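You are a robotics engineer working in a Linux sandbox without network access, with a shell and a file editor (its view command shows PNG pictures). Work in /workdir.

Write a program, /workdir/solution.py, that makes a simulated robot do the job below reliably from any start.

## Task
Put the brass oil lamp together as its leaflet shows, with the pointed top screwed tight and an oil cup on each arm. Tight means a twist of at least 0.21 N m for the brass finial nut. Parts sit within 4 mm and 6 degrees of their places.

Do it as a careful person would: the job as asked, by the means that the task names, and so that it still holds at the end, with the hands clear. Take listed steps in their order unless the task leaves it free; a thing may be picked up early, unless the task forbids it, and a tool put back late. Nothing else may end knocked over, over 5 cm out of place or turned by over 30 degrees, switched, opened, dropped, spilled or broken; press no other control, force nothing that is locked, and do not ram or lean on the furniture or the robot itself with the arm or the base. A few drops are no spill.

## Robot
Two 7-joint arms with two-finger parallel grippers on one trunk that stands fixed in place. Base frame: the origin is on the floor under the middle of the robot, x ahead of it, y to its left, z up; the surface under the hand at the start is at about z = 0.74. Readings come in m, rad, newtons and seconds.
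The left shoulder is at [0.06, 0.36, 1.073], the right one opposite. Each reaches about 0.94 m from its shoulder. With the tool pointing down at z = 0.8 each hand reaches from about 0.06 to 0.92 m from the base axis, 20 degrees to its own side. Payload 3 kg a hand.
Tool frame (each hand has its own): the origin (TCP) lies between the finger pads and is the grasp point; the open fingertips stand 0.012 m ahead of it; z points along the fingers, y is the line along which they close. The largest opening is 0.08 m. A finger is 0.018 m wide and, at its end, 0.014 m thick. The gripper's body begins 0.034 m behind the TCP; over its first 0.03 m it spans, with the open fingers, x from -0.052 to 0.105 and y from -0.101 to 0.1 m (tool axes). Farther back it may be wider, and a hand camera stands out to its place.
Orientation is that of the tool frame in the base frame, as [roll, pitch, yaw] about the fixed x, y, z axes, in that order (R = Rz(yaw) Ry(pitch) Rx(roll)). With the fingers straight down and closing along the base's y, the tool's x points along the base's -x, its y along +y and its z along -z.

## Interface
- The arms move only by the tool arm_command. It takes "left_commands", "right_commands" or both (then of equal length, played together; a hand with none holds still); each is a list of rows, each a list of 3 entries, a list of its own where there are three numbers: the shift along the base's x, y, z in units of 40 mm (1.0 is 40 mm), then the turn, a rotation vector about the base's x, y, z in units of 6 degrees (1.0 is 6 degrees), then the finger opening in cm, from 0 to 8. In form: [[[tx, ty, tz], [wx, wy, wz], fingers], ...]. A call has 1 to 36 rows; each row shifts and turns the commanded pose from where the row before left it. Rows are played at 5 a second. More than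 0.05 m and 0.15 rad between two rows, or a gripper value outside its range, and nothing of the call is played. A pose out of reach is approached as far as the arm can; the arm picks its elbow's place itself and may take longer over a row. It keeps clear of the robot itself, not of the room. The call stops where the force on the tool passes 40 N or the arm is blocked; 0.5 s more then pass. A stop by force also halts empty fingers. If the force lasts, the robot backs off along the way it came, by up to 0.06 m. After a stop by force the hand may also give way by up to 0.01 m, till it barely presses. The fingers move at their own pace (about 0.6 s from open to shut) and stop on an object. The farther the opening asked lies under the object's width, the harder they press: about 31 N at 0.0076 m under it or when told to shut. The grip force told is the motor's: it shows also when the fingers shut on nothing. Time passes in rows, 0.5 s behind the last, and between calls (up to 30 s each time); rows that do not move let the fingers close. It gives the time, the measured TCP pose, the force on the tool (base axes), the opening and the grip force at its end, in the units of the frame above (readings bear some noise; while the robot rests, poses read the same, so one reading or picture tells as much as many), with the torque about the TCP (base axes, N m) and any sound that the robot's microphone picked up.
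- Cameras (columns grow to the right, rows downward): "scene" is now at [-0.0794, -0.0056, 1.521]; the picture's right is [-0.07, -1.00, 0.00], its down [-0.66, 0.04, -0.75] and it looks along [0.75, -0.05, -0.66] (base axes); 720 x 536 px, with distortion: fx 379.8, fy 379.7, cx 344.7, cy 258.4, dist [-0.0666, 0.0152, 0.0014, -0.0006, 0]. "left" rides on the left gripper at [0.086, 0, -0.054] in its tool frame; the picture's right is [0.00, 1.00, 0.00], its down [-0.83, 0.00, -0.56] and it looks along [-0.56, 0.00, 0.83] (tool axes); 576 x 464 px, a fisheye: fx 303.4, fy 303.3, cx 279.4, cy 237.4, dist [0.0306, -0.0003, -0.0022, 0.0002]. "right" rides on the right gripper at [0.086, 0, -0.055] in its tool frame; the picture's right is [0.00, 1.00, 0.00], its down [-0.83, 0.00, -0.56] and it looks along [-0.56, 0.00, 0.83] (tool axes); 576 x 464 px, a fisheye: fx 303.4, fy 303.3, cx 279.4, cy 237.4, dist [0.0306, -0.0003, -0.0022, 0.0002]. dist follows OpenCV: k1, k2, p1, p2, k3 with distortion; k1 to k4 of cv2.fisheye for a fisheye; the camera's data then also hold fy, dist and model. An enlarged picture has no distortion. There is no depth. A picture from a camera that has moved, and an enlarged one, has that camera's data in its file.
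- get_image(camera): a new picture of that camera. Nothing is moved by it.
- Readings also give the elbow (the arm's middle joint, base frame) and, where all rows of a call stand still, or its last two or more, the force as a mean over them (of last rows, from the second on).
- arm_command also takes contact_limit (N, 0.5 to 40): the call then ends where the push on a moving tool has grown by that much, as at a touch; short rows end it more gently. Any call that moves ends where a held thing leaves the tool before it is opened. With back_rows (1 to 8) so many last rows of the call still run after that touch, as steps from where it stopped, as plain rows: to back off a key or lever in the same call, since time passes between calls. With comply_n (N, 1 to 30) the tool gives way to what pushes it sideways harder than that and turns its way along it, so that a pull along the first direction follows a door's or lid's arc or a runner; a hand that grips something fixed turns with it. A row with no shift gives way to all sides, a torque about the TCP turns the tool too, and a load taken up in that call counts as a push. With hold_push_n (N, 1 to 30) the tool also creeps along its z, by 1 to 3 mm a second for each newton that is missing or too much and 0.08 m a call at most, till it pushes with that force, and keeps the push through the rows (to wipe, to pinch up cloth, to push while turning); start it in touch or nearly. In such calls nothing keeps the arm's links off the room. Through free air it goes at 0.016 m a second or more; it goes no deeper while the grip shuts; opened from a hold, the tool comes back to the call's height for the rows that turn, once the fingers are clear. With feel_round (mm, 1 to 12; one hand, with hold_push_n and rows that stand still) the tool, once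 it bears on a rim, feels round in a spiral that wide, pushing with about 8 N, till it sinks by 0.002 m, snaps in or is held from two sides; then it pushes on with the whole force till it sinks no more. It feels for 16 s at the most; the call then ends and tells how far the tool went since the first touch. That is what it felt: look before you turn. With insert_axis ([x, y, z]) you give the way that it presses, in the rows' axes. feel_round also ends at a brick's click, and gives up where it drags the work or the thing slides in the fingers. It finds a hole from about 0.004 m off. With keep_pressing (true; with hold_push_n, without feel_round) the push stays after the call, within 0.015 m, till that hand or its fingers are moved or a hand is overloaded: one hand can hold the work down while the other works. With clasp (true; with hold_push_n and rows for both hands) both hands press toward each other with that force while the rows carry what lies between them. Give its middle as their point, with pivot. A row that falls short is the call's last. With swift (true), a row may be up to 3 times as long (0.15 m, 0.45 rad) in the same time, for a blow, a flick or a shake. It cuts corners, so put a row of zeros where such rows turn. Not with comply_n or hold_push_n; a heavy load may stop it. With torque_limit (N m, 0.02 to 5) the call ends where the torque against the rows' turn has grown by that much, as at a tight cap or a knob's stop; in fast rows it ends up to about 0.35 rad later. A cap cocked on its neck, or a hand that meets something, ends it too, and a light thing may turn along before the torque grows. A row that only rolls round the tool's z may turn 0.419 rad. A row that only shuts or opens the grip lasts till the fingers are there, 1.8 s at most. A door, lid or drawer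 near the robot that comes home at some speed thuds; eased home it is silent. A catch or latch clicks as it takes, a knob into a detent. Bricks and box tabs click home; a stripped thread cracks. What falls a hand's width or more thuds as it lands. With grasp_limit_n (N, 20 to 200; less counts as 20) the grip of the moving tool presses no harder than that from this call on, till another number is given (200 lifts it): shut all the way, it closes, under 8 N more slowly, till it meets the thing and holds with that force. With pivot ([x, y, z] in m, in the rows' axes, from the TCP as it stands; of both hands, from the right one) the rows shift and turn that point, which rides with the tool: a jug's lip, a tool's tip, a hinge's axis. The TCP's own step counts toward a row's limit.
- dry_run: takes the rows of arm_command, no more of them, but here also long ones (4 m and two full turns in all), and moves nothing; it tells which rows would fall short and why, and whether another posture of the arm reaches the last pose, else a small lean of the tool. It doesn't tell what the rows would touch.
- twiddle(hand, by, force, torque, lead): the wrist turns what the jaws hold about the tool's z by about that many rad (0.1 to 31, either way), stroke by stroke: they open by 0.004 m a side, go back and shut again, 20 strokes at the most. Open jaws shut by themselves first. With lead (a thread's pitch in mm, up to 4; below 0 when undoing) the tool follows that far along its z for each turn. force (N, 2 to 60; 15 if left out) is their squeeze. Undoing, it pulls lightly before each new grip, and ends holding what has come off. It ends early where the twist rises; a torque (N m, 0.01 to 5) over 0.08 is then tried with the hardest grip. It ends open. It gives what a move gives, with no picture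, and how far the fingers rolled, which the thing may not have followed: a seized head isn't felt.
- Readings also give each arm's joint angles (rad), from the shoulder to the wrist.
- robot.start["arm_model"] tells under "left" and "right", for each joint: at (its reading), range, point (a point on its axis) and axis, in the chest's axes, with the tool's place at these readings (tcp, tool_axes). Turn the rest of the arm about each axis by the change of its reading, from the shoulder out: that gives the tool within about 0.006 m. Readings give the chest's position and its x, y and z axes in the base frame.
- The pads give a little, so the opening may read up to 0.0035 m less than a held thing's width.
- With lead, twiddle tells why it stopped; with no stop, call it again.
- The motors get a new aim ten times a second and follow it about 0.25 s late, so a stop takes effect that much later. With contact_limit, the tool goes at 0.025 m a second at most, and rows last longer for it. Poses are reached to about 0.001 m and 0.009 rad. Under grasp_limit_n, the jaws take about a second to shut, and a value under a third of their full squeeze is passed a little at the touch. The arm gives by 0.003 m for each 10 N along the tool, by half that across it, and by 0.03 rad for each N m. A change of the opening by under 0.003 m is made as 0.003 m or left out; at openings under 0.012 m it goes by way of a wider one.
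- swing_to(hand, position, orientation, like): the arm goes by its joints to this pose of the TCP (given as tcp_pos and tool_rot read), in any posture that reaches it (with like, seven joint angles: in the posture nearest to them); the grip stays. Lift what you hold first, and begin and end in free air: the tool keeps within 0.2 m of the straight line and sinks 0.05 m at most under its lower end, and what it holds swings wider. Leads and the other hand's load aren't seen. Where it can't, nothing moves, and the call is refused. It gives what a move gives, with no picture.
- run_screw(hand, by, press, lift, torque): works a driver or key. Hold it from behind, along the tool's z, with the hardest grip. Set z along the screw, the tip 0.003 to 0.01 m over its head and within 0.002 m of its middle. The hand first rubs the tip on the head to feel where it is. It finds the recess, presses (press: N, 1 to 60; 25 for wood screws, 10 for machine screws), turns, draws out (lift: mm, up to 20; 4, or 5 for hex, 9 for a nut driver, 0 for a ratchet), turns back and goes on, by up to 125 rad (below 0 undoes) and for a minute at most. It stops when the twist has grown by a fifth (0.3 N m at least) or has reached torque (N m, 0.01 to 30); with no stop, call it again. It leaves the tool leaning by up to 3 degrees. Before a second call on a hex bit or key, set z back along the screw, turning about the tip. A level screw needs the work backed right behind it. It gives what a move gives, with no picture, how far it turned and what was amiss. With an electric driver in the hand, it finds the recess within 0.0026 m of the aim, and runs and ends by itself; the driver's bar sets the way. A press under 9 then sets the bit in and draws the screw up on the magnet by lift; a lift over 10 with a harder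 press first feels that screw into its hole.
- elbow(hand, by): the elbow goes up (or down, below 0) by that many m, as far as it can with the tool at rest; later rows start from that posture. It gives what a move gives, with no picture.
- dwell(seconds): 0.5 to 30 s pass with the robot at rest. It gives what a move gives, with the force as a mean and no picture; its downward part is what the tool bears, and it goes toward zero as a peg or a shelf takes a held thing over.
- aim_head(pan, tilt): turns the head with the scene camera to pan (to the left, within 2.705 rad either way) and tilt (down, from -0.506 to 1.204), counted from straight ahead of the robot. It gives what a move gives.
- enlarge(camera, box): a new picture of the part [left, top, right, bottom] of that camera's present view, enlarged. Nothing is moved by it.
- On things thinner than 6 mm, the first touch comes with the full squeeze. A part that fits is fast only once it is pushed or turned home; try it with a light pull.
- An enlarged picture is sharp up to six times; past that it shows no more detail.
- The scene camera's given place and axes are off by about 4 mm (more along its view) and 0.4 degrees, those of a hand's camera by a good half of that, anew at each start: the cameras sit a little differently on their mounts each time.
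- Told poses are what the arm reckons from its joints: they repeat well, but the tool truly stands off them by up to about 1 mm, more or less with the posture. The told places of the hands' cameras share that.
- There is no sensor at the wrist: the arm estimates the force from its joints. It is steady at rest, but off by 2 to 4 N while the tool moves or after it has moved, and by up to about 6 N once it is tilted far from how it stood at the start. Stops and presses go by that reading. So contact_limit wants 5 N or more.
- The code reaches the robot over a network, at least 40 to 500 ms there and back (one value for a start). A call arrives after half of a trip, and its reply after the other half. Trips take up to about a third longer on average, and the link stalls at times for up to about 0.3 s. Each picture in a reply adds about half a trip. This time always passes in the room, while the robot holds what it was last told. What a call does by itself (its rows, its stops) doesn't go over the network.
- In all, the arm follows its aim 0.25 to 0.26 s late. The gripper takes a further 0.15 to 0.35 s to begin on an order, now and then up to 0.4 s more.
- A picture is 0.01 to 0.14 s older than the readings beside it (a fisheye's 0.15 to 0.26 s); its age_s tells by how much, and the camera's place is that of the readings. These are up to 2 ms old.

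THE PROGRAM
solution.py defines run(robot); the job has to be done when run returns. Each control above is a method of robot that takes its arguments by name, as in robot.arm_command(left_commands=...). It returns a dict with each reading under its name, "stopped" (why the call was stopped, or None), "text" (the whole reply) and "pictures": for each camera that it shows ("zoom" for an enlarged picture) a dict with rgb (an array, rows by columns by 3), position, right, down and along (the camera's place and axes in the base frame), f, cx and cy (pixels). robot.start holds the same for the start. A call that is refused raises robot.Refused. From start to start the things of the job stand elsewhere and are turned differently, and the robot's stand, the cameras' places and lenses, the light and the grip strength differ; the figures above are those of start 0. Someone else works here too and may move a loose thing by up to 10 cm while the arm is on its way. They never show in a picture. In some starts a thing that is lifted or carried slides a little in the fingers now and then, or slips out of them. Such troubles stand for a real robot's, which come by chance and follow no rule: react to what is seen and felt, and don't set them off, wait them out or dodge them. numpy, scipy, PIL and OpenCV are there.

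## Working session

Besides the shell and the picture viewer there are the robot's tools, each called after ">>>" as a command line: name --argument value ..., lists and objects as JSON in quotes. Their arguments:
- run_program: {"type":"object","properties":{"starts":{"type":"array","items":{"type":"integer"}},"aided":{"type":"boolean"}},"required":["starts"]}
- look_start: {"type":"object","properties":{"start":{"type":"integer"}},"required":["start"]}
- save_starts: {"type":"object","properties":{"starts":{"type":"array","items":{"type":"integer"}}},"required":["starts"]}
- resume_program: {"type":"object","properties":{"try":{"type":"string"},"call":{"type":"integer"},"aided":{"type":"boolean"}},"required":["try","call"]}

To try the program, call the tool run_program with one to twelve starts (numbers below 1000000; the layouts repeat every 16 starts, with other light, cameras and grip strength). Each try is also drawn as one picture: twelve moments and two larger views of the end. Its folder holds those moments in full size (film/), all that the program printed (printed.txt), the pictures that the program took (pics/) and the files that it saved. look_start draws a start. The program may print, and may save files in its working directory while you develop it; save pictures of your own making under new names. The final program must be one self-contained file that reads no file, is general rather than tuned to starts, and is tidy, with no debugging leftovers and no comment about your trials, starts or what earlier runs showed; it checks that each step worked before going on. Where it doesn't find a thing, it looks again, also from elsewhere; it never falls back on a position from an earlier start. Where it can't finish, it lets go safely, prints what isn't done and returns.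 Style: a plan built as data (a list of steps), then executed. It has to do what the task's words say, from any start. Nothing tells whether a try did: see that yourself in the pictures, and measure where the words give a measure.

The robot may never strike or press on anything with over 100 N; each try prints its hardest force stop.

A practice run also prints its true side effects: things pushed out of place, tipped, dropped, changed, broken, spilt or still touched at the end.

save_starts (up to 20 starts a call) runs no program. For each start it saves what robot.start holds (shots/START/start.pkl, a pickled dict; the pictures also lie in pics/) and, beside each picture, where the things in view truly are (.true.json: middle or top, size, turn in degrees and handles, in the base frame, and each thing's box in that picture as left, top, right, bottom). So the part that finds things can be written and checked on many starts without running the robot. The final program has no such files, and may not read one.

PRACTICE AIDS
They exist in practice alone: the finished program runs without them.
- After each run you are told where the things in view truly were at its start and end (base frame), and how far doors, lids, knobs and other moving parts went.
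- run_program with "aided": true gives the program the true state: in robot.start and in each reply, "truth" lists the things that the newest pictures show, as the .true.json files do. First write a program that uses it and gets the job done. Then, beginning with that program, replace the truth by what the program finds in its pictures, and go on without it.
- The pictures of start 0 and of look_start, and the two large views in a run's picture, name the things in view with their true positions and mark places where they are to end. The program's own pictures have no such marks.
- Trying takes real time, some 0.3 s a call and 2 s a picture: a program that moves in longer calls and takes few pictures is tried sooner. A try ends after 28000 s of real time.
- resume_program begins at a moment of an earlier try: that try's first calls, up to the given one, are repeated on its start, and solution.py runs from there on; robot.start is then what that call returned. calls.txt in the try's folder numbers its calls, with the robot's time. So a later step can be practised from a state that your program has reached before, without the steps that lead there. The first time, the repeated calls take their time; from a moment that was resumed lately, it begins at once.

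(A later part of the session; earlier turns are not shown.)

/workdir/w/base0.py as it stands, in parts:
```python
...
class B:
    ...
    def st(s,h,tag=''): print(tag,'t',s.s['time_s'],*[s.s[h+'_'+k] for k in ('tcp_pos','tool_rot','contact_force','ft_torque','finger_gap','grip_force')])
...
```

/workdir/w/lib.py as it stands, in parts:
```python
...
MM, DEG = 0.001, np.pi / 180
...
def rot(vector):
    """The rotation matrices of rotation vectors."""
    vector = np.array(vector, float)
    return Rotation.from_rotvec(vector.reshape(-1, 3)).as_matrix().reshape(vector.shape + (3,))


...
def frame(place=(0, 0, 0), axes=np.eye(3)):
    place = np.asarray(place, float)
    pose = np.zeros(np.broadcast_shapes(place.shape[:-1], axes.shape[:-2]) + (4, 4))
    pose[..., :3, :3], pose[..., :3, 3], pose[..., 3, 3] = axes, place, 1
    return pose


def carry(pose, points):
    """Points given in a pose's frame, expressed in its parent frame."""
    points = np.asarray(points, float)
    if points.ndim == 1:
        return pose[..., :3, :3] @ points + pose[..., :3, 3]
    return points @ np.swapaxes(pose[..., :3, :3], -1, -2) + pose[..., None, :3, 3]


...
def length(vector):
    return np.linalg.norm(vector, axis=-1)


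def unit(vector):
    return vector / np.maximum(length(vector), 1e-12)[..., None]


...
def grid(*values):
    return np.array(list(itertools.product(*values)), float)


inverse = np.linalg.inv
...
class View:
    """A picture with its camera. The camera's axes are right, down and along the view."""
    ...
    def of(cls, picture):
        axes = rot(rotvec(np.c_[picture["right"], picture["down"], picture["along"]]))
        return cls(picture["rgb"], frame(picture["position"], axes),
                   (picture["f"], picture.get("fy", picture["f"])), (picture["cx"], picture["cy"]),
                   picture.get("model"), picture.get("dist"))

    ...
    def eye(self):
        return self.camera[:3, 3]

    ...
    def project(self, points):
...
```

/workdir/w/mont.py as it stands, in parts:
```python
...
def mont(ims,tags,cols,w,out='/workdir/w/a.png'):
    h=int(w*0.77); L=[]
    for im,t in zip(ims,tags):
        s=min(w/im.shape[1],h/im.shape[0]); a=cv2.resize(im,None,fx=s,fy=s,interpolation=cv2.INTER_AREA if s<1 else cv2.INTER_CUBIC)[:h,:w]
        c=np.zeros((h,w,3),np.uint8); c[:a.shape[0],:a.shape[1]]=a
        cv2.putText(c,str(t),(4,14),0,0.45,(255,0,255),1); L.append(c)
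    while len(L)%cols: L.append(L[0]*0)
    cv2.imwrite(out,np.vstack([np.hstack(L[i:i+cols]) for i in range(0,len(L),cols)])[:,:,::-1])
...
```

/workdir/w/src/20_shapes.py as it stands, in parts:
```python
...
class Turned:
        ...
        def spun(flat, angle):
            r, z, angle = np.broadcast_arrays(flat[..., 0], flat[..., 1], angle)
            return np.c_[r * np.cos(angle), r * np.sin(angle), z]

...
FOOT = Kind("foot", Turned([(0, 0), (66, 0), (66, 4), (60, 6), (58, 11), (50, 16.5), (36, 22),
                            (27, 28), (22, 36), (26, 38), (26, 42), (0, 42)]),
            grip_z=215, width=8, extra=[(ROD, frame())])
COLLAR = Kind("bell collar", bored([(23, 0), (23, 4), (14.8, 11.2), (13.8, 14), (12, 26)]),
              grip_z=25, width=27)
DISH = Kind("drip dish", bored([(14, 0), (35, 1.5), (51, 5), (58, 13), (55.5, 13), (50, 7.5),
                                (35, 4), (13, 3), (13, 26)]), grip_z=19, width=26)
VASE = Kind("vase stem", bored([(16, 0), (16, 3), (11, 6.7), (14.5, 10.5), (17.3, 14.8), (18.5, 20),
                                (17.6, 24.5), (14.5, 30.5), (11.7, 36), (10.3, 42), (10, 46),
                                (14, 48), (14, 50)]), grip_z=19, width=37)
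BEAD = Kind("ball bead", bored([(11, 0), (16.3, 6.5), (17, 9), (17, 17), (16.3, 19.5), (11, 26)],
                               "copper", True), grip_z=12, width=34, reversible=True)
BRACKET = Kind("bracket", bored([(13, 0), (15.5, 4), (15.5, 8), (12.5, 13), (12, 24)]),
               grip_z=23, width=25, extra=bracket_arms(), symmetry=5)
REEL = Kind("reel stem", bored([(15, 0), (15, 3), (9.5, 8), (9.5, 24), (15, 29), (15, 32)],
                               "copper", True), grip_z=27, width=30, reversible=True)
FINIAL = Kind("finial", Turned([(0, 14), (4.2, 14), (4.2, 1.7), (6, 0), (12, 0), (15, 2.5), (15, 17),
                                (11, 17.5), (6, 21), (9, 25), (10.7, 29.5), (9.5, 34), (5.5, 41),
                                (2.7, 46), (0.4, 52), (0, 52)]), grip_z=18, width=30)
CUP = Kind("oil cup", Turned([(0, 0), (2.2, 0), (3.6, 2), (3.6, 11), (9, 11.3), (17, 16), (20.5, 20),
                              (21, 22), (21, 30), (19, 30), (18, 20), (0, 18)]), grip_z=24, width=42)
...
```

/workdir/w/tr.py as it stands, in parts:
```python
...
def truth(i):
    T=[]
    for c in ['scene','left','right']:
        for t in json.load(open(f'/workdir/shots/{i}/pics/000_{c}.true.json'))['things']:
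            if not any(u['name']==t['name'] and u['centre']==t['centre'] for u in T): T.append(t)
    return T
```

```bash
cd /workdir && cat w/src/20_shapes.py w/src/30_vision.py
```

```text
# ------------------------------------------------------------------ the lamp's parts

class Turned:
    """A solid of revolution; its outline runs (radius, height) in mm, outward, up and back."""

    CELL, MARGIN = 0.25 * MM, 20 * MM

    def __init__(self, outline, metal="brass"):
        self.outline, self.metal = np.array(outline, float) * MM, metal
        self.radius, self.height = self.outline.max(0)
        side = unit(np.roll(self.outline, -1, 0) - self.outline)
        self.normals = np.c_[side[:, 1], -side[:, 0]]
        self.corner = np.array([0, self.outline[:, 1].min() - self.MARGIN])
        columns, rows = ((self.outline.max(0) + self.MARGIN - self.corner) / self.CELL).astype(int)
        filled = np.zeros((rows, columns), np.uint8)
        cv2.fillPoly(filled, [np.int32(np.round((self.outline - self.corner) / self.CELL))], 1)
        self.field = self.CELL * (cv2.distanceTransform(1 - filled, cv2.DIST_L2, 5)
                                  - cv2.distanceTransform(filled, cv2.DIST_L2, 5) + filled)

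    def distance(self, points):
        """The distance of points from the surface, negative inside."""
        column = np.hypot(points[..., 0], points[..., 1]) / self.CELL + 0.5
        row = (points[..., 2] - self.corner[1]) / self.CELL + 0.5
        inner_row = np.clip(row, 0, self.field.shape[0] - 1)
        inner_column = np.minimum(column, self.field.shape[1] - 1)
        beyond = np.hypot(row - inner_row, column - inner_column) * self.CELL
        return self.field[inner_row.astype(int), inner_column.astype(int)] + beyond

    def edges(self, eye, spacing):
        """Rows of point, tangent, normal and 1 on a contour (0 on a crease) as seen from eye."""
        reach, bearing = np.hypot(eye[0], eye[1]), np.arctan2(eye[1], eye[0])
        rows = [np.zeros((0, 10))]

        def spun(flat, angle):
            r, z, angle = np.broadcast_arrays(flat[..., 0], flat[..., 1], angle)
            return np.c_[r * np.cos(angle), r * np.sin(angle), z]

        for start, end, before, after in zip(self.outline, np.roll(self.outline, -1, 0),
                                             np.roll(self.normals, 1, 0), self.normals):
            (r, z), count = start, int(2 * np.pi * start[0] / spacing)
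            angle = np.arange(count) * 2 * np.pi / max(count, 1)
            sight = np.c_[reach * np.cos(angle - bearing) - r, np.full(count, eye[2] - z)]
            first, second = sight @ before > 0, sight @ after > 0
            contour = (first != second) & (before[0] * after[1] > before[1] * after[0])
            keep = contour | (first & second & (before @ after < np.cos(40 * DEG)))
            rows.append(np.c_[spun(start, angle), spun(X, angle + np.pi / 2),
                              spun(unit(before + after), angle), contour][keep])
            grazing = after[0] * r - after[1] * (eye[2] - z)
            if abs(grazing) < after[0] * reach:
                count = max(1, round(length(end - start) / spacing))
                line = start + np.outer((np.arange(count) + 0.5) / count, end - start)
                for sign in (-1, 1):
                    angle = np.full(count, bearing + sign * np.arccos(grazing / (after[0] * reach)))
                    rows.append(np.c_[spun(line, angle), spun(unit(end - start), angle),
                                      spun(after, angle), np.ones(count)])
        return np.vstack(rows)


class Shape:
    """A rigid body made of turned pieces, each with its pose in the body."""

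    def __init__(self, pieces):
        self.pieces = list(pieces)

    def distance(self, points):
        return np.min([piece.distance(carry(inverse(at), points)) for piece, at in self.pieces], 0)

    def placed(self, pose):
        return [(piece, pose @ at) for piece, at in self.pieces]


class Kind(Shape):
    """One sort of part. It is gripped across its axis, at grip_z mm where it is width mm wide."""

    def __init__(self, name, body, grip_z, width, extra=(), symmetry=0, reversible=False):
        super().__init__([(body, frame())] + list(extra))
        self.name, self.metal, self.height = name, body.metal, body.height
        self.grip_z, self.width = grip_z * MM, width * MM
        self.symmetry, self.reversible = symmetry, reversible
        self.radius = max(piece.radius + length(at[:2, 3]) for piece, at in self.pieces)
        self.middle = Z * self.height / 2
        self.rests = self._rests(body) if self.radius < 40 * MM else [frame()]

    def _rests(self, body):
        """The poses in which the part can lie on a table at the origin, upright first."""
        rows, columns = np.nonzero(body.field <= 0)
        mass_centre = np.array([0, np.average(rows, weights=columns) * body.CELL + body.corner[1]])
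        hull = ConvexHull(np.vstack([body.outline, body.outline * [-1, 1]]))
        rests = [frame()]
        for ends, (across, up, offset) in zip(hull.points[hull.simplices], hull.equations):
            tilt = np.arctan2(abs(across), -up)
            span = np.sort((ends - mass_centre) @ [-up, across])
            steady = span[0] < -1.5 * MM and span[1] > 1.5 * MM
            repeated = across < -1e-6 or tilt < DEG or (self.reversible and tilt > 91 * DEG)
            if steady and not repeated:
                axes = about(Y, tilt)
                rests.append(frame([-(axes @ self.middle)[0], 0, -offset], axes))
        return rests


def bored(outline, metal="brass", countersunk=False):
    """A turned part with the bore for the rod, which is always countersunk below."""
    top = outline[-1][1]
    mouth = [(6.2, top), (4.5, top - 1.7)] if countersunk else [(4.5, top)]
    return Turned([(4.5, 1.7), (6.2, 0)] + outline + mouth, metal)


def bracket_arms():
    """The five curved arms of the bracket and the sockets at their ends."""
    socket = Turned([(4, 0), (9, 0), (9, 12), (5.7, 12), (4, 10.3)])
    bends = np.array([(15, 0, 6), (27, 0, 6), (38, 0, 11.5), (47, 0, 6), (53, 0, 6)], float)
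    arm = [(socket, frame(X * ARM_LENGTH))]
    for start, end in zip(bends, bends[1:]):
        span = length(end - start)
        arm.append((Turned([(0, 0), (3, 0), (3, span), (0, span)], "wire"),
                    frame(start * MM, rot(between(Z, end - start)))))
    return [(piece, spoke @ at) for spoke in SPOKES for piece, at in arm]


ARM_LENGTH = 62 * MM
SPOKES = frame(axes=about(Z, np.arange(5) * 72 * DEG))
THREAD_PITCH_MM = 1.25
ROD = Turned([(0, 42), (4, 42), (4, 237), (3, 238), (0, 238)], "steel")
FOOT = Kind("foot", Turned([(0, 0), (66, 0), (66, 4), (60, 6), (58, 11), (50, 16.5), (36, 22),
                            (27, 28), (22, 36), (26, 38), (26, 42), (0, 42)]),
            grip_z=215, width=8, extra=[(ROD, frame())])
COLLAR = Kind("bell collar", bored([(23, 0), (23, 4), (14.8, 11.2), (13.8, 14), (12, 26)]),
              grip_z=25, width=27)
DISH = Kind("drip dish", bored([(14, 0), (35, 1.5), (51, 5), (58, 13), (55.5, 13), (50, 7.5),
                                (35, 4), (13, 3), (13, 26)]), grip_z=19, width=26)
VASE = Kind("vase stem", bored([(16, 0), (16, 3), (11, 6.7), (14.5, 10.5), (17.3, 14.8), (18.5, 20),
                                (17.6, 24.5), (14.5, 30.5), (11.7, 36), (10.3, 42), (10, 46),
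                                (14, 48), (14, 50)]), grip_z=19, width=37)
BEAD = Kind("ball bead", bored([(11, 0), (16.3, 6.5), (17, 9), (17, 17), (16.3, 19.5), (11, 26)],
                               "copper", True), grip_z=12, width=34, reversible=True)
BRACKET = Kind("bracket", bored([(13, 0), (15.5, 4), (15.5, 8), (12.5, 13), (12, 24)]),
               grip_z=23, width=25, extra=bracket_arms(), symmetry=5)
REEL = Kind("reel stem", bored([(15, 0), (15, 3), (9.5, 8), (9.5, 24), (15, 29), (15, 32)],
                               "copper", True), grip_z=27, width=30, reversible=True)
FINIAL = Kind("finial", Turned([(0, 14), (4.2, 14), (4.2, 1.7), (6, 0), (12, 0), (15, 2.5), (15, 17),
                                (11, 17.5), (6, 21), (9, 25), (10.7, 29.5), (9.5, 34), (5.5, 41),
                                (2.7, 46), (0.4, 52), (0, 52)]), grip_z=18, width=30)
CUP = Kind("oil cup", Turned([(0, 0), (2.2, 0), (3.6, 2), (3.6, 11), (9, 11.3), (17, 16), (20.5, 20),
                              (21, 22), (21, 30), (19, 30), (18, 20), (0, 18)]), grip_z=24, width=42)
KINDS = [FOOT, COLLAR, DISH, VASE, BEAD, BRACKET, REEL, FINIAL, CUP]


@dataclass(eq=False)
class Thing:
    """A part somewhere in the room, and the share of its outline that was seen there."""

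    kind: Kind
    pose: np.ndarray
    support: float = 1.0

    @property
    def middle(self):
        return carry(self.pose, self.kind.middle)

    @property
    def upright(self):
        return self.pose[2, 2] > np.cos(12 * DEG)


# ------------------------------------------------------------------ pictures

TABLE_COLOUR = np.array([0.55, 0.70, 1.0])


class View:
    """A picture with its camera. The camera's axes are right, down and along the view."""

    def __init__(self, rgb, camera, focal, centre, model=None, dist=None):
        self.rgb, self.camera = np.asarray(rgb, np.float32), camera
        self.focal, self.centre = np.array(focal, float), np.array(centre, float)
        self.model, self.dist = model, dist
        self.hider = None       # tells which points lie inside the hand that bears the camera
        self.layers = None      # yellowness, redness and brightness

    @classmethod
    def of(cls, picture):
        axes = rot(rotvec(np.c_[picture["right"], picture["down"], picture["along"]]))
        return cls(picture["rgb"], frame(picture["position"], axes),
                   (picture["f"], picture.get("fy", picture["f"])), (picture["cx"], picture["cy"]),
                   picture.get("model"), picture.get("dist"))

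    @property
    def eye(self):
        return self.camera[:3, 3]

    @property
    def size(self):
        return np.array(self.rgb.shape[1::-1])

    def project(self, points):
        local = (points - self.eye) @ self.camera[:3, :3]
        flat, depth = local[..., :2], local[..., 2:]
        if self.model == "fisheye":
            angle = np.arctan2(length(flat)[..., None], depth)
            flat = unit(flat) * angle * np.polyval([*self.dist[3::-1], 1], angle ** 2)
        else:
            flat = flat / np.maximum(depth, 1e-3)
            if self.dist is not None:
                square = np.sum(flat ** 2, -1, keepdims=True)
                k1, k2, p1, p2 = self.dist[:4]
                skew = 2 * (flat @ [p2, p1])[..., None]
                flat = flat * (1 + k1 * square + k2 * square ** 2 + skew) + square * [p2, p1]
        return flat * self.focal + self.centre

    def rays(self, pixels):
        """The directions of pixels, lens distortion aside."""
        flat = (pixels - self.centre) / self.focal
        depth = np.ones(flat.shape[:-1] + (1,))
        if self.model == "fisheye":
            angle = length(flat)[..., None]
            flat, depth = unit(flat) * np.sin(angle), np.cos(angle)
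        return unit(np.concatenate([flat, depth], -1) @ self.camera[:3, :3].T)

    def at_height(self, pixel, z):
        ray = self.rays(np.asarray(pixel, float))
        return self.eye + ray * (z - self.eye[2]) / min(ray[2], -1e-3)

    def shows(self, pixels):
        return np.all((pixels > 3) & (pixels < self.size - 4), -1)

    def pixel_size(self, point):
        """About how many metres a pixel spans at a point."""
        return length(point - self.eye) / self.focal[0]

    def colours(self, points):
        """The picture drawn onto a grid of points; black where it does not reach."""
        return cv2.remap(self.rgb, np.float32(self.project(points)), None, cv2.INTER_LINEAR)

    def redrawn(self, camera, focal, centre, size):
        """The picture as an ideal camera at the same place would have taken it."""
        view = View(np.zeros((size[1], size[0], 3)), camera, focal, centre)
        pixels = np.stack(np.meshgrid(np.arange(size[0]), np.arange(size[1])), -1)
        view.rgb = self.colours(self.eye + view.rays(pixels))
        return view

    def table_colour(self):
        """The table's colour in this picture, or None if too little of the table is seen."""
        spots = grid(np.arange(0.56, 0.9, 0.01), np.arange(-0.4, 0.3, 0.01), [NOMINAL_TABLE_Z])
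        colours = self.colours(spots[None])[0]
        colours = colours[colours.min(1) > 12]
        if len(colours) < 300:
            return None
        blueness = colours[:, 2] / colours[:, 0]
        return np.median(colours[blueness >= np.median(blueness)], 0)

    def balance(self, table_colour):
        """Take out the colour cast and the exposure, judging by the table."""
        self.rgb = self.rgb * np.float32(TABLE_COLOUR / table_colour)
        self.layers = layers_of(cv2.GaussianBlur(self.rgb, (0, 0), 0.6))
        return self

    def sample(self, pixels, blur=0):
        layers = cv2.GaussianBlur(self.layers, (0, 0), blur) if blur else self.layers
        where = [pixels[..., 1], pixels[..., 0]]
        return np.stack([map_coordinates(layers[..., k], where, order=1, mode="nearest")
                         for k in range(3)], -1)


def layers_of(rgb):
    red, green, blue = np.moveaxis(rgb, -1, 0)
    return np.stack([(green - blue) / (green + blue + 0.1), (red - green) / (red + green + 0.1),
                     np.log(red + green + blue + 0.3)], -1)
```

```bash
cd /workdir && cat w/base0.py w/h.py w/mont.py w/tr.py; cat w/e7.py
```

```text
import numpy as np, pickle, time, cv2
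from scipy.spatial.transform import Rotation as Rot
def RZ(a): return Rot.from_rotvec([0,0,a]).as_matrix()
def RY(a): return Rot.from_rotvec([0,a,0]).as_matrix()
def RX(a): return Rot.from_rotvec([a,0,0]).as_matrix()
DOWN=np.diag([-1.,1,-1])
def ori(yaw,tilt=0): return RZ(np.radians(yaw))@RY(-np.radians(tilt))@DOWN
def proj(c,P):
    d=np.atleast_2d(P)-c['position']; x,y,z=d@c['right'],d@c['down'],d@c['along']
    m=c.get('model')
    if m=='fisheye':
        r=np.hypot(x,y); t=np.arctan2(r,z); k=c['dist']; td=t*(1+k[0]*t**2+k[1]*t**4+k[2]*t**6+k[3]*t**8); a,b=x*td/r,y*td/r
    else:
        a,b=x/z,y/z
        if m=='radial':
            k=c['dist']; r2=a*a+b*b; g=1+k[0]*r2+k[1]*r2**2
            a,b=a*g+2*k[2]*a*b+k[3]*(r2+2*a*a),b*g+k[2]*(r2+2*b*b)+2*k[3]*a*b
    return np.c_[c['f']*a+c['cx'],c.get('fy',c['f'])*b+c['cy']]
class B:
    def __init__(s,robot):
        s.r=robot; s.s=dict(robot.start); s.g={h:(8 if s.s[h+'_finger_gap']>0.078 else (0 if s.s[h+'_grip_force']>5 else s.s[h+'_finger_gap']*100)) for h in ('left','right')}; s.P=[]; s.cam=dict(robot.start['pictures'])
    def call(s,n,**k):
        r=getattr(s.r,n)(**k); s.s.update(r)
        if r['stopped']: print('STOP',n,r['stopped'])
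        return r
    def pose(s,h): return np.array(s.s[h+'_tcp_pos']),Rot.from_euler('xyz',s.s[h+'_tool_rot']).as_matrix()
    def st(s,h,tag=''): print(tag,'t',s.s['time_s'],*[s.s[h+'_'+k] for k in ('tcp_pos','tool_rot','contact_force','ft_torque','finger_gap','grip_force')])
    def go(s,h,p=None,R=None,g=None,step=0.04,**k):
        p0,R0=s.pose(h); p=p0 if p is None else np.array(p); R=R0 if R is None else R
        if g is not None: s.g[h]=g
        d=p-p0; w=Rot.from_matrix(R@R0.T).as_rotvec()
        n=int(max(1,np.ceil(np.linalg.norm(d)/step),np.ceil(np.linalg.norm(w)/0.13)))
        rows=[[(d/n/0.04).tolist(),(np.degrees(w)/n/6).tolist(),s.g[h]]]*n
        for i in range(0,n,36):
            r=s.call('arm_command',**{h+'_commands':rows[i:i+36]},**k)
            if r['stopped']: break
        return r
    def grip(s,h,g,**k):
        s.g[h]=g
        return s.call('arm_command',**{h+'_commands':[[[0,0,0],[0,0,0],g]]*3},**k)
    def swing(s,h,p,R,**k):
        return s.call('swing_to',hand=h,position=list(map(float,p)),orientation=Rot.from_matrix(R).as_euler('xyz').tolist(),**k)
    def keep(s,tag,p,cam):
        p=dict(p); p['tag']=tag; p['cam']=cam; p['state']={k:v for k,v in s.s.items() if k not in('pictures','arm_model')}; s.P.append(p); return p
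    def img(s,cam,tag=''):
        r=s.call('get_image',camera=cam); s.cam[cam]=r['pictures'][cam]; return s.keep(tag,r['pictures'][cam],cam)
    def zoom(s,cam,P,half,tag=''):
        c=s.cam[cam]; u=proj(c,np.array(P))[0]
        r=s.call('enlarge',camera=cam,box=[max(0,int(u[0]-half)),max(0,int(u[1]-half*.75)),min(c['rgb'].shape[1],int(u[0]+half)),min(c['rgb'].shape[0],int(u[1]+half*.75))])
        return s.keep(tag,r['pictures']['zoom'],cam)
    def save(s): pickle.dump(s.P,open('p.pkl','wb'))
    def true(s,n): return [t for t in s.s['truth'] if n in t['name']]
def run(robot):
    b=B(robot)
    try: main(b)
    finally: b.save()
def az(h,p): return np.degrees(np.arctan2(p[1]-(0.36 if h=='left' else -0.36),p[0]-0.06))
def J(b,h): print('   q',b.s[h+'_joint angles'],b.s[h+'_elbow'])
def snd(r):
    for l in r['text'].split('\n'):
        if not l.startswith(('left','right','chest','head','time')): print('   TXT',l)
def tcp(c,R): return np.array(c)-0.003*R[:,2]

def rel(b,h,n,tag):
    t=b.true(n)
    if not t: print(tag,'unseen'); return
    p,R=b.pose(h); t=min(t,key=lambda t:np.linalg.norm(t['centre']-p))
    print('  ',tag,b.s['time_s'],(R.T@(t['centre']-p)*1000).round(1),'tilt',t['tilt'],'yaw',t['yaw'],b.s[h+'_finger_gap'],b.s[h+'_grip_force'],b.s[h+'_contact_force'],b.s[h+'_ft_torque'])
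import pickle,sys,numpy as np,cv2
def mont(ims,tags,cols,w,out='/workdir/w/a.png'):
    h=int(w*0.77); L=[]
    for im,t in zip(ims,tags):
        s=min(w/im.shape[1],h/im.shape[0]); a=cv2.resize(im,None,fx=s,fy=s,interpolation=cv2.INTER_AREA if s<1 else cv2.INTER_CUBIC)[:h,:w]
        c=np.zeros((h,w,3),np.uint8); c[:a.shape[0],:a.shape[1]]=a
        cv2.putText(c,str(t),(4,14),0,0.45,(255,0,255),1); L.append(c)
    while len(L)%cols: L.append(L[0]*0)
    cv2.imwrite(out,np.vstack([np.hstack(L[i:i+cols]) for i in range(0,len(L),cols)])[:,:,::-1])
if __name__=='__main__':
    import glob
    P=pickle.load(open(glob.glob('/workdir/runs/'+sys.argv[1]+'*/p.pkl')[0],'rb'))
    if len(sys.argv)==2: print([(i,p['tag']) for i,p in enumerate(P)]); sys.exit()
    I=list(eval(sys.argv[2],{'n':len(P)})); cols=int(sys.argv[3]); w=int(sys.argv[4]) if len(sys.argv)>4 else 1400//cols
    mont([P[i]['rgb'] for i in I],[f"{i} {P[i]['tag']}" for i in I],cols,w)
import json,pickle
def truth(i):
    T=[]
    for c in ['scene','left','right']:
        for t in json.load(open(f'/workdir/shots/{i}/pics/000_{c}.true.json'))['things']:
            if not any(u['name']==t['name'] and u['centre']==t['centre'] for u in T): T.append(t)
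    return T
def main(b):
    b.go('left',[0.36,0.56,1.08],ori(30)); b.go('right',[0.36,-0.56,1.08],ori(-30))
    b.call('aim_head',pan=-0.05,tilt=0.78)
    c=b.img('scene','scene')
    P=np.array([[x,y,z] for x,y in [(.4,.4),(.4,-.5),(.6,.55),(.6,-.68),(1.08,.5),(1.08,-.6)] for z in (0.74,0.8)]+[[.85,0,1.03]])
    u=proj(c,P); lo=u.min(0); hi=u.max(0); print(lo,hi)
    w=(hi[0]-lo[0])/2
    for k in range(2):
        r=b.call('enlarge',camera='scene',box=[int(lo[0]+k*w-3),int(lo[1]),int(lo[0]+(k+1)*w+3),int(hi[1])]); b.keep('tile',r['pictures']['zoom'],'scene')
    b.go('left',[0.68,0.2,1.03],ori(-10,-10)); b.img('left','scan'); b.go('right',[0.68,-0.3,1.03],ori(10,-10)); b.img('right','scan')
```

```bash
cd /workdir && python3 w/mont.py 012_start17 'range(n)' 3 && cat shots/0/pics/000_scene.true.json | head -80; ls shots; python3 -c "
import pickle
s=pickle.load(open('shots/0/start.pkl','rb'))
print(s.keys()); print(s['arm_model'])
print({k:(v if k!='rgb' else v.shape) for k,v in s['pictures']['left'].items()})
"
```

```text
{"time_s": 0.0, "things": [{"name": "brass lamp foot", "centre": [0.765, -0.045, 0.859], "size": [0.132, 0.132, 0.238], "yaw": 180.0, "tilt": 0, "foot_top_z": [0.74, 0.978], "box": [318, 196, 362, 278]}, {"name": "brass bell collar", "centre": [0.699, 0.067, 0.753], "size": [0.046, 0.046, 0.026], "yaw": 27.0, "tilt": 0, "foot_top_z": [0.74, 0.766], "box": [295, 271, 310, 286]}, {"name": "brass drip dish", "centre": [0.831, 0.13, 0.753], "size": [0.116, 0.113, 0.026], "yaw": -160.0, "tilt": 0, "foot_top_z": [0.74, 0.766], "box": [264, 238, 301, 262]}, {"name": "brass vase stem", "centre": [0.592, 0.187, 0.765], "size": [0.037, 0.037, 0.05], "yaw": -59.0, "tilt": 0, "foot_top_z": [0.74, 0.79], "box": [249, 295, 263, 316]}, {"name": "copper ball bead",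 "centre": [0.86, 0.305, 0.753], "size": [0.034, 0.034, 0.026], "yaw": -3.0, "tilt": 0, "foot_top_z": [0.74, 0.766], "box": [222, 240, 234, 251]}, {"name": "five-armed brass bracket", "centre": [0.775, -0.241, 0.752], "size": [0.136, 0.13, 0.024], "yaw": -25.0, "tilt": 0, "foot_top_z": [0.74, 0.764], "box": [383, 240, 428, 272]}, {"name": "copper reel stem", "centre": [0.549, 0.253, 0.756], "size": [0.03, 0.03, 0.032], "yaw": 105.0, "tilt": 0, "foot_top_z": [0.74, 0.772], "box": [221, 312, 236, 330]}, {"name": "brass oil cup", "centre": [0.61, -0.003, 0.755], "size": [0.042, 0.042, 0.03], "yaw": -160.0, "tilt": 0, "foot_top_z": [0.74, 0.77], "box": [319, 289, 336, 304]}, {"name": "brass oil cup", "centre": [0.555, -0.342, 0.755], "size": [0.042, 0.042, 0.03], "yaw": 90.0, "tilt": 0, "foot_top_z": [0.74, 0.77], "box": [449, 297, 466, 313]}, {"name": "brass oil cup", "centre": [0.549, -0.123, 0.755], "size": [0.042, 0.042, 0.03], "yaw": 147.0, "tilt": 0, "foot_top_z": [0.74, 0.77], "box": [366, 304, 384, 319]}, {"name": "brass oil cup", "centre": [0.616, -0.492, 0.755], "size": [0.042, 0.042, 0.03], "yaw": -25.0, "tilt": 0, "foot_top_z": [0.74, 0.77], "box": [495, 278, 511, 292]}, {"name": "brass oil cup", "centre": [0.729, -0.399, 0.755], "size": [0.042, 0.042, 0.03], "yaw": 37.0, "tilt": 0, "foot_top_z": [0.74, 0.77], "box": [452, 253, 467, 266]}, {"name": "brass finial nut", "centre": [0.562, 0.325, 0.752], "size": [0.03, 0.03, 0.052], "yaw": 144.0, "tilt": 106, "foot_top_z": [0.73, 0.773], "box": [195, 309, 213, 328]}, {"name": "drilled cup rail", "centre": [0.62, -0.231, 0.747], "size": [0.332, 0.044, 0.014], "yaw": -90.0, "tilt": 0, "foot_top_z": [0.74, 0.754], "box": [350, 283, 472, 305]}]}0
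1
10
1002
1003
11
12
13
14
15
16
17
18
19
2
20
20007
20009
21
22
23
25
3
34
39
4
5
50
6
7
8
9
dict_keys(['stopped', 'text', 'time_s', 'left_tcp_pos', 'left_tool_rot', 'left_contact_force', 'left_ft_torque', 'left_finger_gap', 'left_grip_force', 'left_joint angles', 'left_elbow', 'right_tcp_pos', 'right_tool_rot', 'right_contact_force', 'right_ft_torque', 'right_finger_gap', 'right_grip_force', 'right_joint angles', 'right_elbow', 'chest position', 'chest axes', 'head pan, tilt', 'pictures', 'arm_model'])
{'left': {'at': [0.10961, -0.31538, 0.1227, 2.40105, 0.04398, 1.054, 0.20438], 'range': [[-2.86234, 2.86234], [-1.72788, 1.72788], [-2.86234, 2.86234], [0.10472, 3.03687], [-2.86234, 2.86234], [-0.57596, 3.12414], [-3.64774, 2.07694]], 'point': [[0.06, 0.36, 0.0], [0.06, 0.36, 0.0], [-0.0374, 0.3707, 0.3004], [0.0388, 0.3522, 0.3258], [0.4049, 0.2725, 0.2078], [0.4049, 0.2725, 0.2078], [0.491, 0.2546, 0.1008]], 'axis': [[0.0, 0.0, -1.0], [0.1093, 0.994, 0.0], [0.3083, -0.0339, -0.9507], [0.2241, 0.9738, 0.038], [-0.8513, 0.1767, 0.494], [0.203, 0.9792, -0.0003], [0.0, 0.0003, 1.0]], 'slides': [False, False, False, False, False, False, False], 'tcp': [0.491, 0.2546, 0.0008], 'tool_axes': [[-1.0, 0.0, 0.0], [0.0, 1.0, -0.0003], [0.0, -0.0003, -1.0]]}, 'right': {'at': [0.26861, 0.10804, 0.09093, 1.88216, -0.01082, 1.15035, 0.36338], 'range': [[-2.86234, 2.86234], [-1.72788, 1.72788], [-2.86234, 2.86234], [0.10472, 3.03687], [-2.86234, 2.86234], [-0.57596, 3.12414], [-3.64774, 2.07694]], 'point': [[0.06, -0.36, 0.0], [0.06, -0.36, 0.0], [0.0929, -0.351, 0.3142], [0.1696, -0.3221, 0.3053], [0.5292, -0.1863, 0.2244], [0.5292, -0.1863, 0.2244], [0.6116, -0.155, 0.1176]], 'axis': [[0.0, 0.0, 1.0], [-0.2653, 0.9642, 0.0], [0.104, 0.0286, 0.9942], [-0.3512, 0.9362, 0.0098], [0.8539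, 0.3246, -0.4068], [-0.3554, 0.9347, -0.0001], [0.0014, 0.0004, -1.0]], 'slides': [False, False, False, False, False, False, False], 'tcp': [0.6118, -0.1549, 0.0176], 'tool_axes': [[-1.0, 0.0001, -0.0014], [0.0001, 1.0, 0.0004], [0.0014, 0.0004, -1.0]]}}
{'position': array([0.4051, 0.2555, 1.1287]), 'right': array([-6.0e-04,  1.0e+00, -2.1e-03]), 'down': array([0.8271, 0.0017, 0.562 ]), 'along': array([ 0.562 , -0.0014, -0.8271]), 'f': 303.4, 'cx': 279.4, 'cy': 237.4, 'fy': 303.3, 'dist': array([ 0.0306, -0.0003, -0.0022,  0.0002]), 'model': 'fisheye', 'age_s': 0.209, 'rgb': (464, 576, 3)}
```

View /workdir/w/a.png

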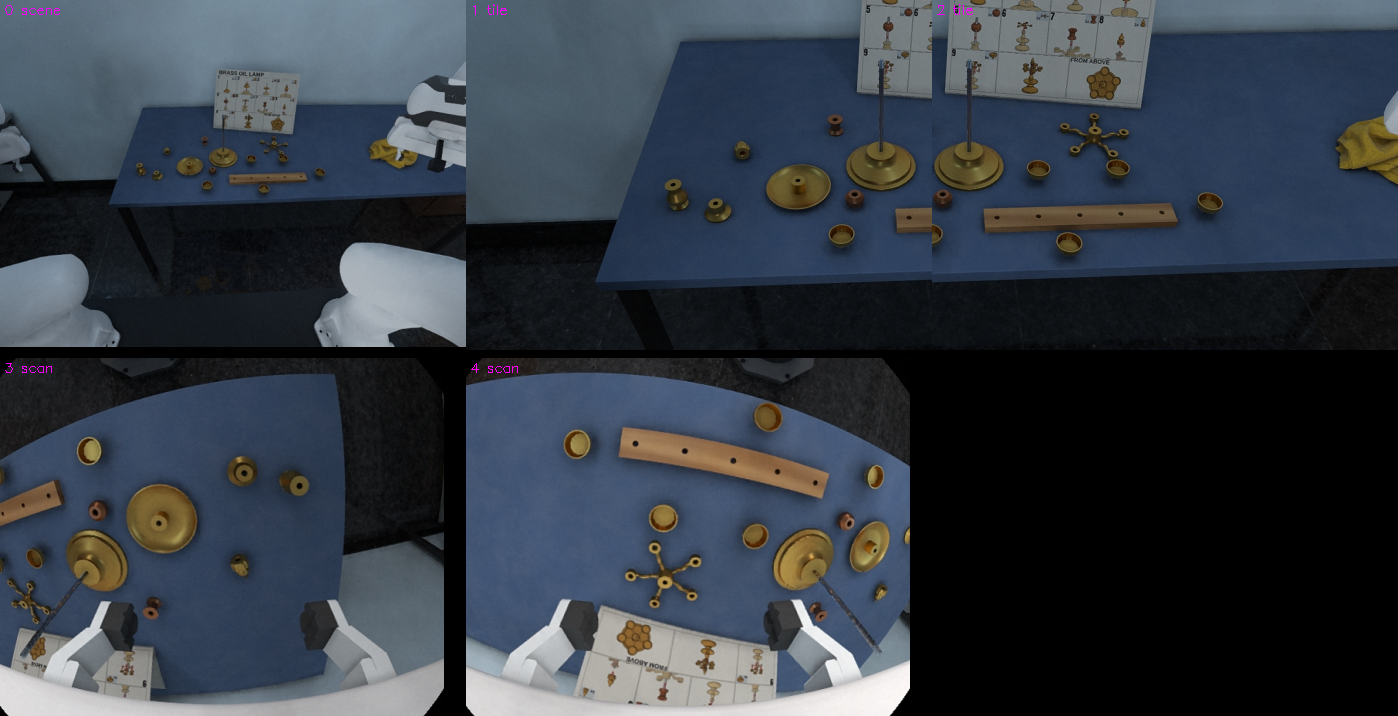

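```bash
cd /workdir && python3 - <<'E'
import sys,os,pickle,glob; sys.path.insert(0,'w')
from tr import truth
print({t['foot_top_z'][0] for i in os.listdir('shots') for t in truth(i) if 'foot' in t['name']})
for f in sorted(glob.glob('runs/0*/p.pkl')):
    P=pickle.load(open(f,'rb'))
    print(f,[(i,p['tag'],p['cam'][0],'z' if 'model' not in p else '') for i,p in enumerate(P)] if '012' not in f else '')
E
python3 w/mont.py 007_start0 'range(n)' 5
```

```text
{0.74}Traceback (most recent call last):
  File "<stdin>", line 6, in <module>
KeyError: 'tag'
```

View /workdir/w/a.png

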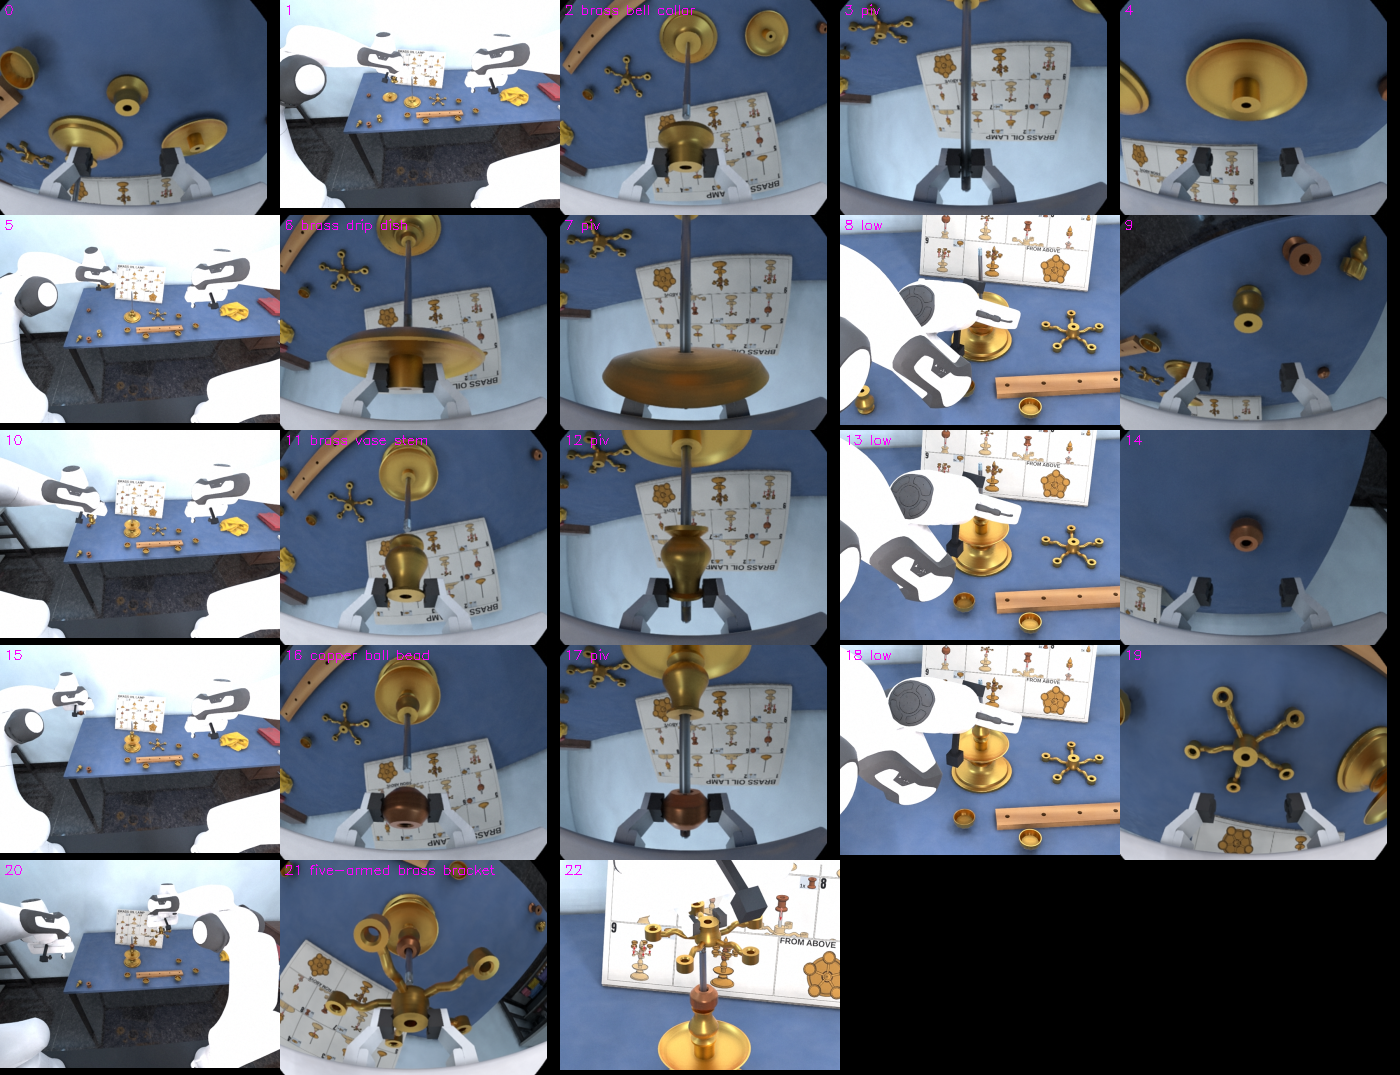

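```bash
cd /workdir && sed -i 's/NOMINAL_TABLE_Z/TABLE_Z/g' w/src/*.py && python3 - <<'E'
import re
s=open('w/src/20_shapes.py').read()
s=s.replace('''        side = unit(np.roll(self.outline, -1, 0) - self.outline)
        self.normals = np.c_[side[:, 1], -side[:, 0]]
''','''        self.sides = np.roll(self.outline, -1, 0) - self.outline
        self.normals = unit(self.sides[:, ::-1] * [1, -1])
        self.surface = np.vstack([spun(flat, ring(flat[0], 6 * MM))
                                  for start, side in zip(self.outline, self.sides)
                                  for flat in start + spread(side, 6 * MM, 0)])
''')
s=s.replace('''class Turned:
''','''def spun(flat, angle):
    """(radius, height) pairs swung about the z axis by angles."""
    r, z, angle = np.broadcast_arrays(flat[..., 0], flat[..., 1], angle)
    return np.stack([r * np.cos(angle), r * np.sin(angle), z], -1)


def ring(radius, spacing):
    return np.linspace(0, 2 * np.pi, int(2 * np.pi * radius / spacing), endpoint=False)


def spread(vector, spacing, offset=0.5):
    """Evenly spaced fractions of a vector."""
    count = max(1, round(length(vector) / spacing))
    return np.outer((np.arange(count) + offset) / count, vector)


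class Turned:
''')
a=s.index('    def edges(self'); b=s.index('class Kind')
s=s[:a]+'''    def blocks(self, points, eye):
        """Whether the solid stands between each point and the eye."""
        start, way = points[:, None], (eye - points)[:, None]
        outward, upward = self.normals.T
        level = np.sum(self.normals * self.outline, 1) - upward * start[..., 2]
        climb = upward * way[..., 2]
        a = outward ** 2 * np.sum(way[..., :2] ** 2, -1) - climb ** 2 + 1e-18
        b = outward ** 2 * np.sum(start[..., :2] * way[..., :2], -1) + level * climb
        c = outward ** 2 * np.sum(start[..., :2] ** 2, -1) - level ** 2
        share = (np.sqrt(np.maximum(b * b - a * c, 0)) * [[[1]], [[-1]]] - b) / a
        hit = start + share[..., None] * way
        flat = np.stack([length(hit[..., :2]), hit[..., 2]], -1) - self.outline
        on_side = length(flat) + length(flat - self.sides) < length(self.sides) + 1e-7
        return np.any(on_side & (share > 0) & (share < 1), (0, 2))

    def edges(self, eye, spacing):
        """Rows of point, tangent, normal and 1 on a contour (0 on a crease) as seen from eye."""
        reach, bearing = np.hypot(eye[0], eye[1]), np.arctan2(eye[1], eye[0])
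        rows = []
        for start, side, before, after in zip(self.outline, self.sides,
                                              np.roll(self.normals, 1, 0), self.normals):
            (r, z), angle = start, ring(start[0], spacing)
            sight = np.c_[reach * np.cos(angle - bearing) - r, np.full(len(angle), eye[2] - z)]
            first, second = sight @ before > 0, sight @ after > 0
            contour = (first != second) & (before[0] * after[1] > before[1] * after[0])
            keep = contour | (first & second & (before @ after < np.cos(40 * DEG)))
            rows.append(np.c_[spun(start, angle), spun(X, angle + np.pi / 2),
                              spun(unit(before + after), angle), contour][keep])
            grazing = after[0] * r - after[1] * (eye[2] - z)
            if abs(grazing) < after[0] * reach:
                line = start + spread(side, spacing)
                half = np.full(len(line), np.arccos(grazing / (after[0] * reach)))
                for angle in (bearing - half, bearing + half):
                    rows.append(np.c_[spun(line, angle), spun(unit(side), angle),
                                      spun(after, angle), np.ones(len(line))])
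        return np.vstack(rows)


class Box:
    """A box about the origin; its half sizes are given in mm."""

    def __init__(self, *half):
        self.half = np.array(half) * MM
        self.surface = grid(*[(-1, 1)] * 3) * self.half

    def distance(self, points):
        over = np.abs(points) - self.half
        return length(np.maximum(over, 0)) + np.minimum(over.max(-1), 0)

    def blocks(self, points, eye):
        shares = (self.half * [[[1]], [[-1]]] - points) / (eye - points + 1e-12)
        return np.maximum(shares.min(0).max(1), 0) < np.minimum(shares.max(0).min(1), 0.85)


class Shape:
    """A rigid body made of pieces, each with its pose in the body."""

    def __init__(self, pieces):
        self.pieces = list(pieces)

    def placed(self, pose):
        return Shape((piece, pose @ at) for piece, at in self.pieces)

    def __add__(self, other):
        return Shape(self.pieces + other.pieces)

    @property
    def surface(self):
        return np.vstack([carry(at, piece.surface) for piece, at in self.pieces])

    def distance(self, points):
        return np.min([piece.distance(carry(inverse(at), points)) for piece, at in self.pieces], 0)

    def blocks(self, points, eye):
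        hidden = np.zeros(len(points), bool)
        for piece, at in self.pieces:
            back = inverse(at)
            hidden[~hidden] = piece.blocks(carry(back, points[~hidden]), carry(back, eye))
        return hidden


'''+s[b:]
s=s.replace("(14, 48), (14, 50)]), grip_z=19, width=37)","(14, 48), (14, 50)]), grip_z=45, width=28)")
s=s.replace('''@dataclass(eq=False)
class Thing''','''def hand_shape(gap):
    """The gripper and its camera in the tool frame, with the fingers a gap apart."""
    def box(centre, half, turn=(0, 0, 0)):
        return Box(*half), frame(np.array(centre) * MM, rot(np.array(turn) * DEG))

    pieces = [box((0, 0, -47), (21, 101, 13)), box((0, 0, -80), (32, 103, 20)),
              box((-41, 0, -66.5), (11, 16, 18.5)), box((50, 0, -79), (34, 10, 7), (0, -23, 0)),
              box((89.5, 0, -61), (11, 16, 11), (0, -34, 0))]
    for side in (-1, 1):
        inner = side * gap / 2 / MM
        pieces += [box((0, inner + side * 7.25, 3), (9, 7.25, 9)),
                   box((0, inner + side * 17.2, -14.5), (10.5, 3.5, 10.5), (side * 30, 0, 0)),
                   box((0, inner + side * 19, -29), (10.5, 7, 6))]
    return Shape(pieces)


@dataclass(eq=False)
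class Thing''')
open('w/src/20_shapes.py','w').write(s)
E
cat > w/build.sh <<'E'
#!/bin/bash
cd /workdir && cat w/src/*.py > w/lib.py
E
chmod +x w/build.sh; w/build.sh
cat > w/dv.py <<'E'
import sys,os,pickle,glob; sys.path.insert(0,'/workdir/w')
from lib import *
from mont import mont
def tool(st,h): return frame(st[h+'_tcp_pos'],Rotation.from_euler('xyz',st[h+'_tool_rot']).as_matrix())
def load(r): return pickle.load(open(glob.glob('/workdir/runs/'+r+'/p.pkl')[0],'rb'))
def starts(): return [(i,pickle.load(open(f'/workdir/shots/{i}/start.pkl','rb'))) for i in sorted(os.listdir('/workdir/shots'),key=int)]
NAMES={'foot':FOOT,'collar':COLLAR,'dish':DISH,'vase':VASE,'bead':BEAD,'bracket':BRACKET,'reel':REEL,'finial':FINIAL,'oil cup':CUP}
def kind_of(n):
    for k,v in NAMES.items():
        if k in n: return v
def dots(im,uv,col,s=1,o=(0,0),r=1):
    for u in uv: cv2.circle(im,tuple(np.int32(np.round(((u-o+.5)*s-.5)*16))),r*16,col,-1,cv2.LINE_AA,4)
E
cat > w/t.py <<'E'
from dv import *
S=starts(); ims=[]
for i,s in S[:3]:
  for h in ('left','right')[:1]:
    p=s['pictures'][h]; v=View.of(p); T=tool(s,h)
    for sd in (-1,1):
        c=v.project(carry(T,[.009,sd*.054,-.008])).astype(int); o=c-[60,50]
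        im=cv2.resize(p['rgb'][o[1]:o[1]+100,o[0]:o[0]+125],None,fx=4,fy=4,interpolation=cv2.INTER_CUBIC)
        for a,b in [((9,9.7,-6),(9,9.7,10)),((9,9.7,-6),(-9,9.7,-6)),((9,14.5,-6),(9,14.5,10)),((9,15,-6),(10.5,26,-23)),((9,9.7,-6),(10.5,18,-23)),((8.5,1,11),(8.5,14,11))]:
            P=(np.linspace(a,b,6)+[0,40,0])*[1,sd,1]*MM
            dots(im,v.project(carry(T,P)),(255,0,0),4,o)
        ims.append(im)
mont(ims[0::2]+ims[1::2],range(6),3,460)
E
python3 w/t.py
```

```text
(no output)
```

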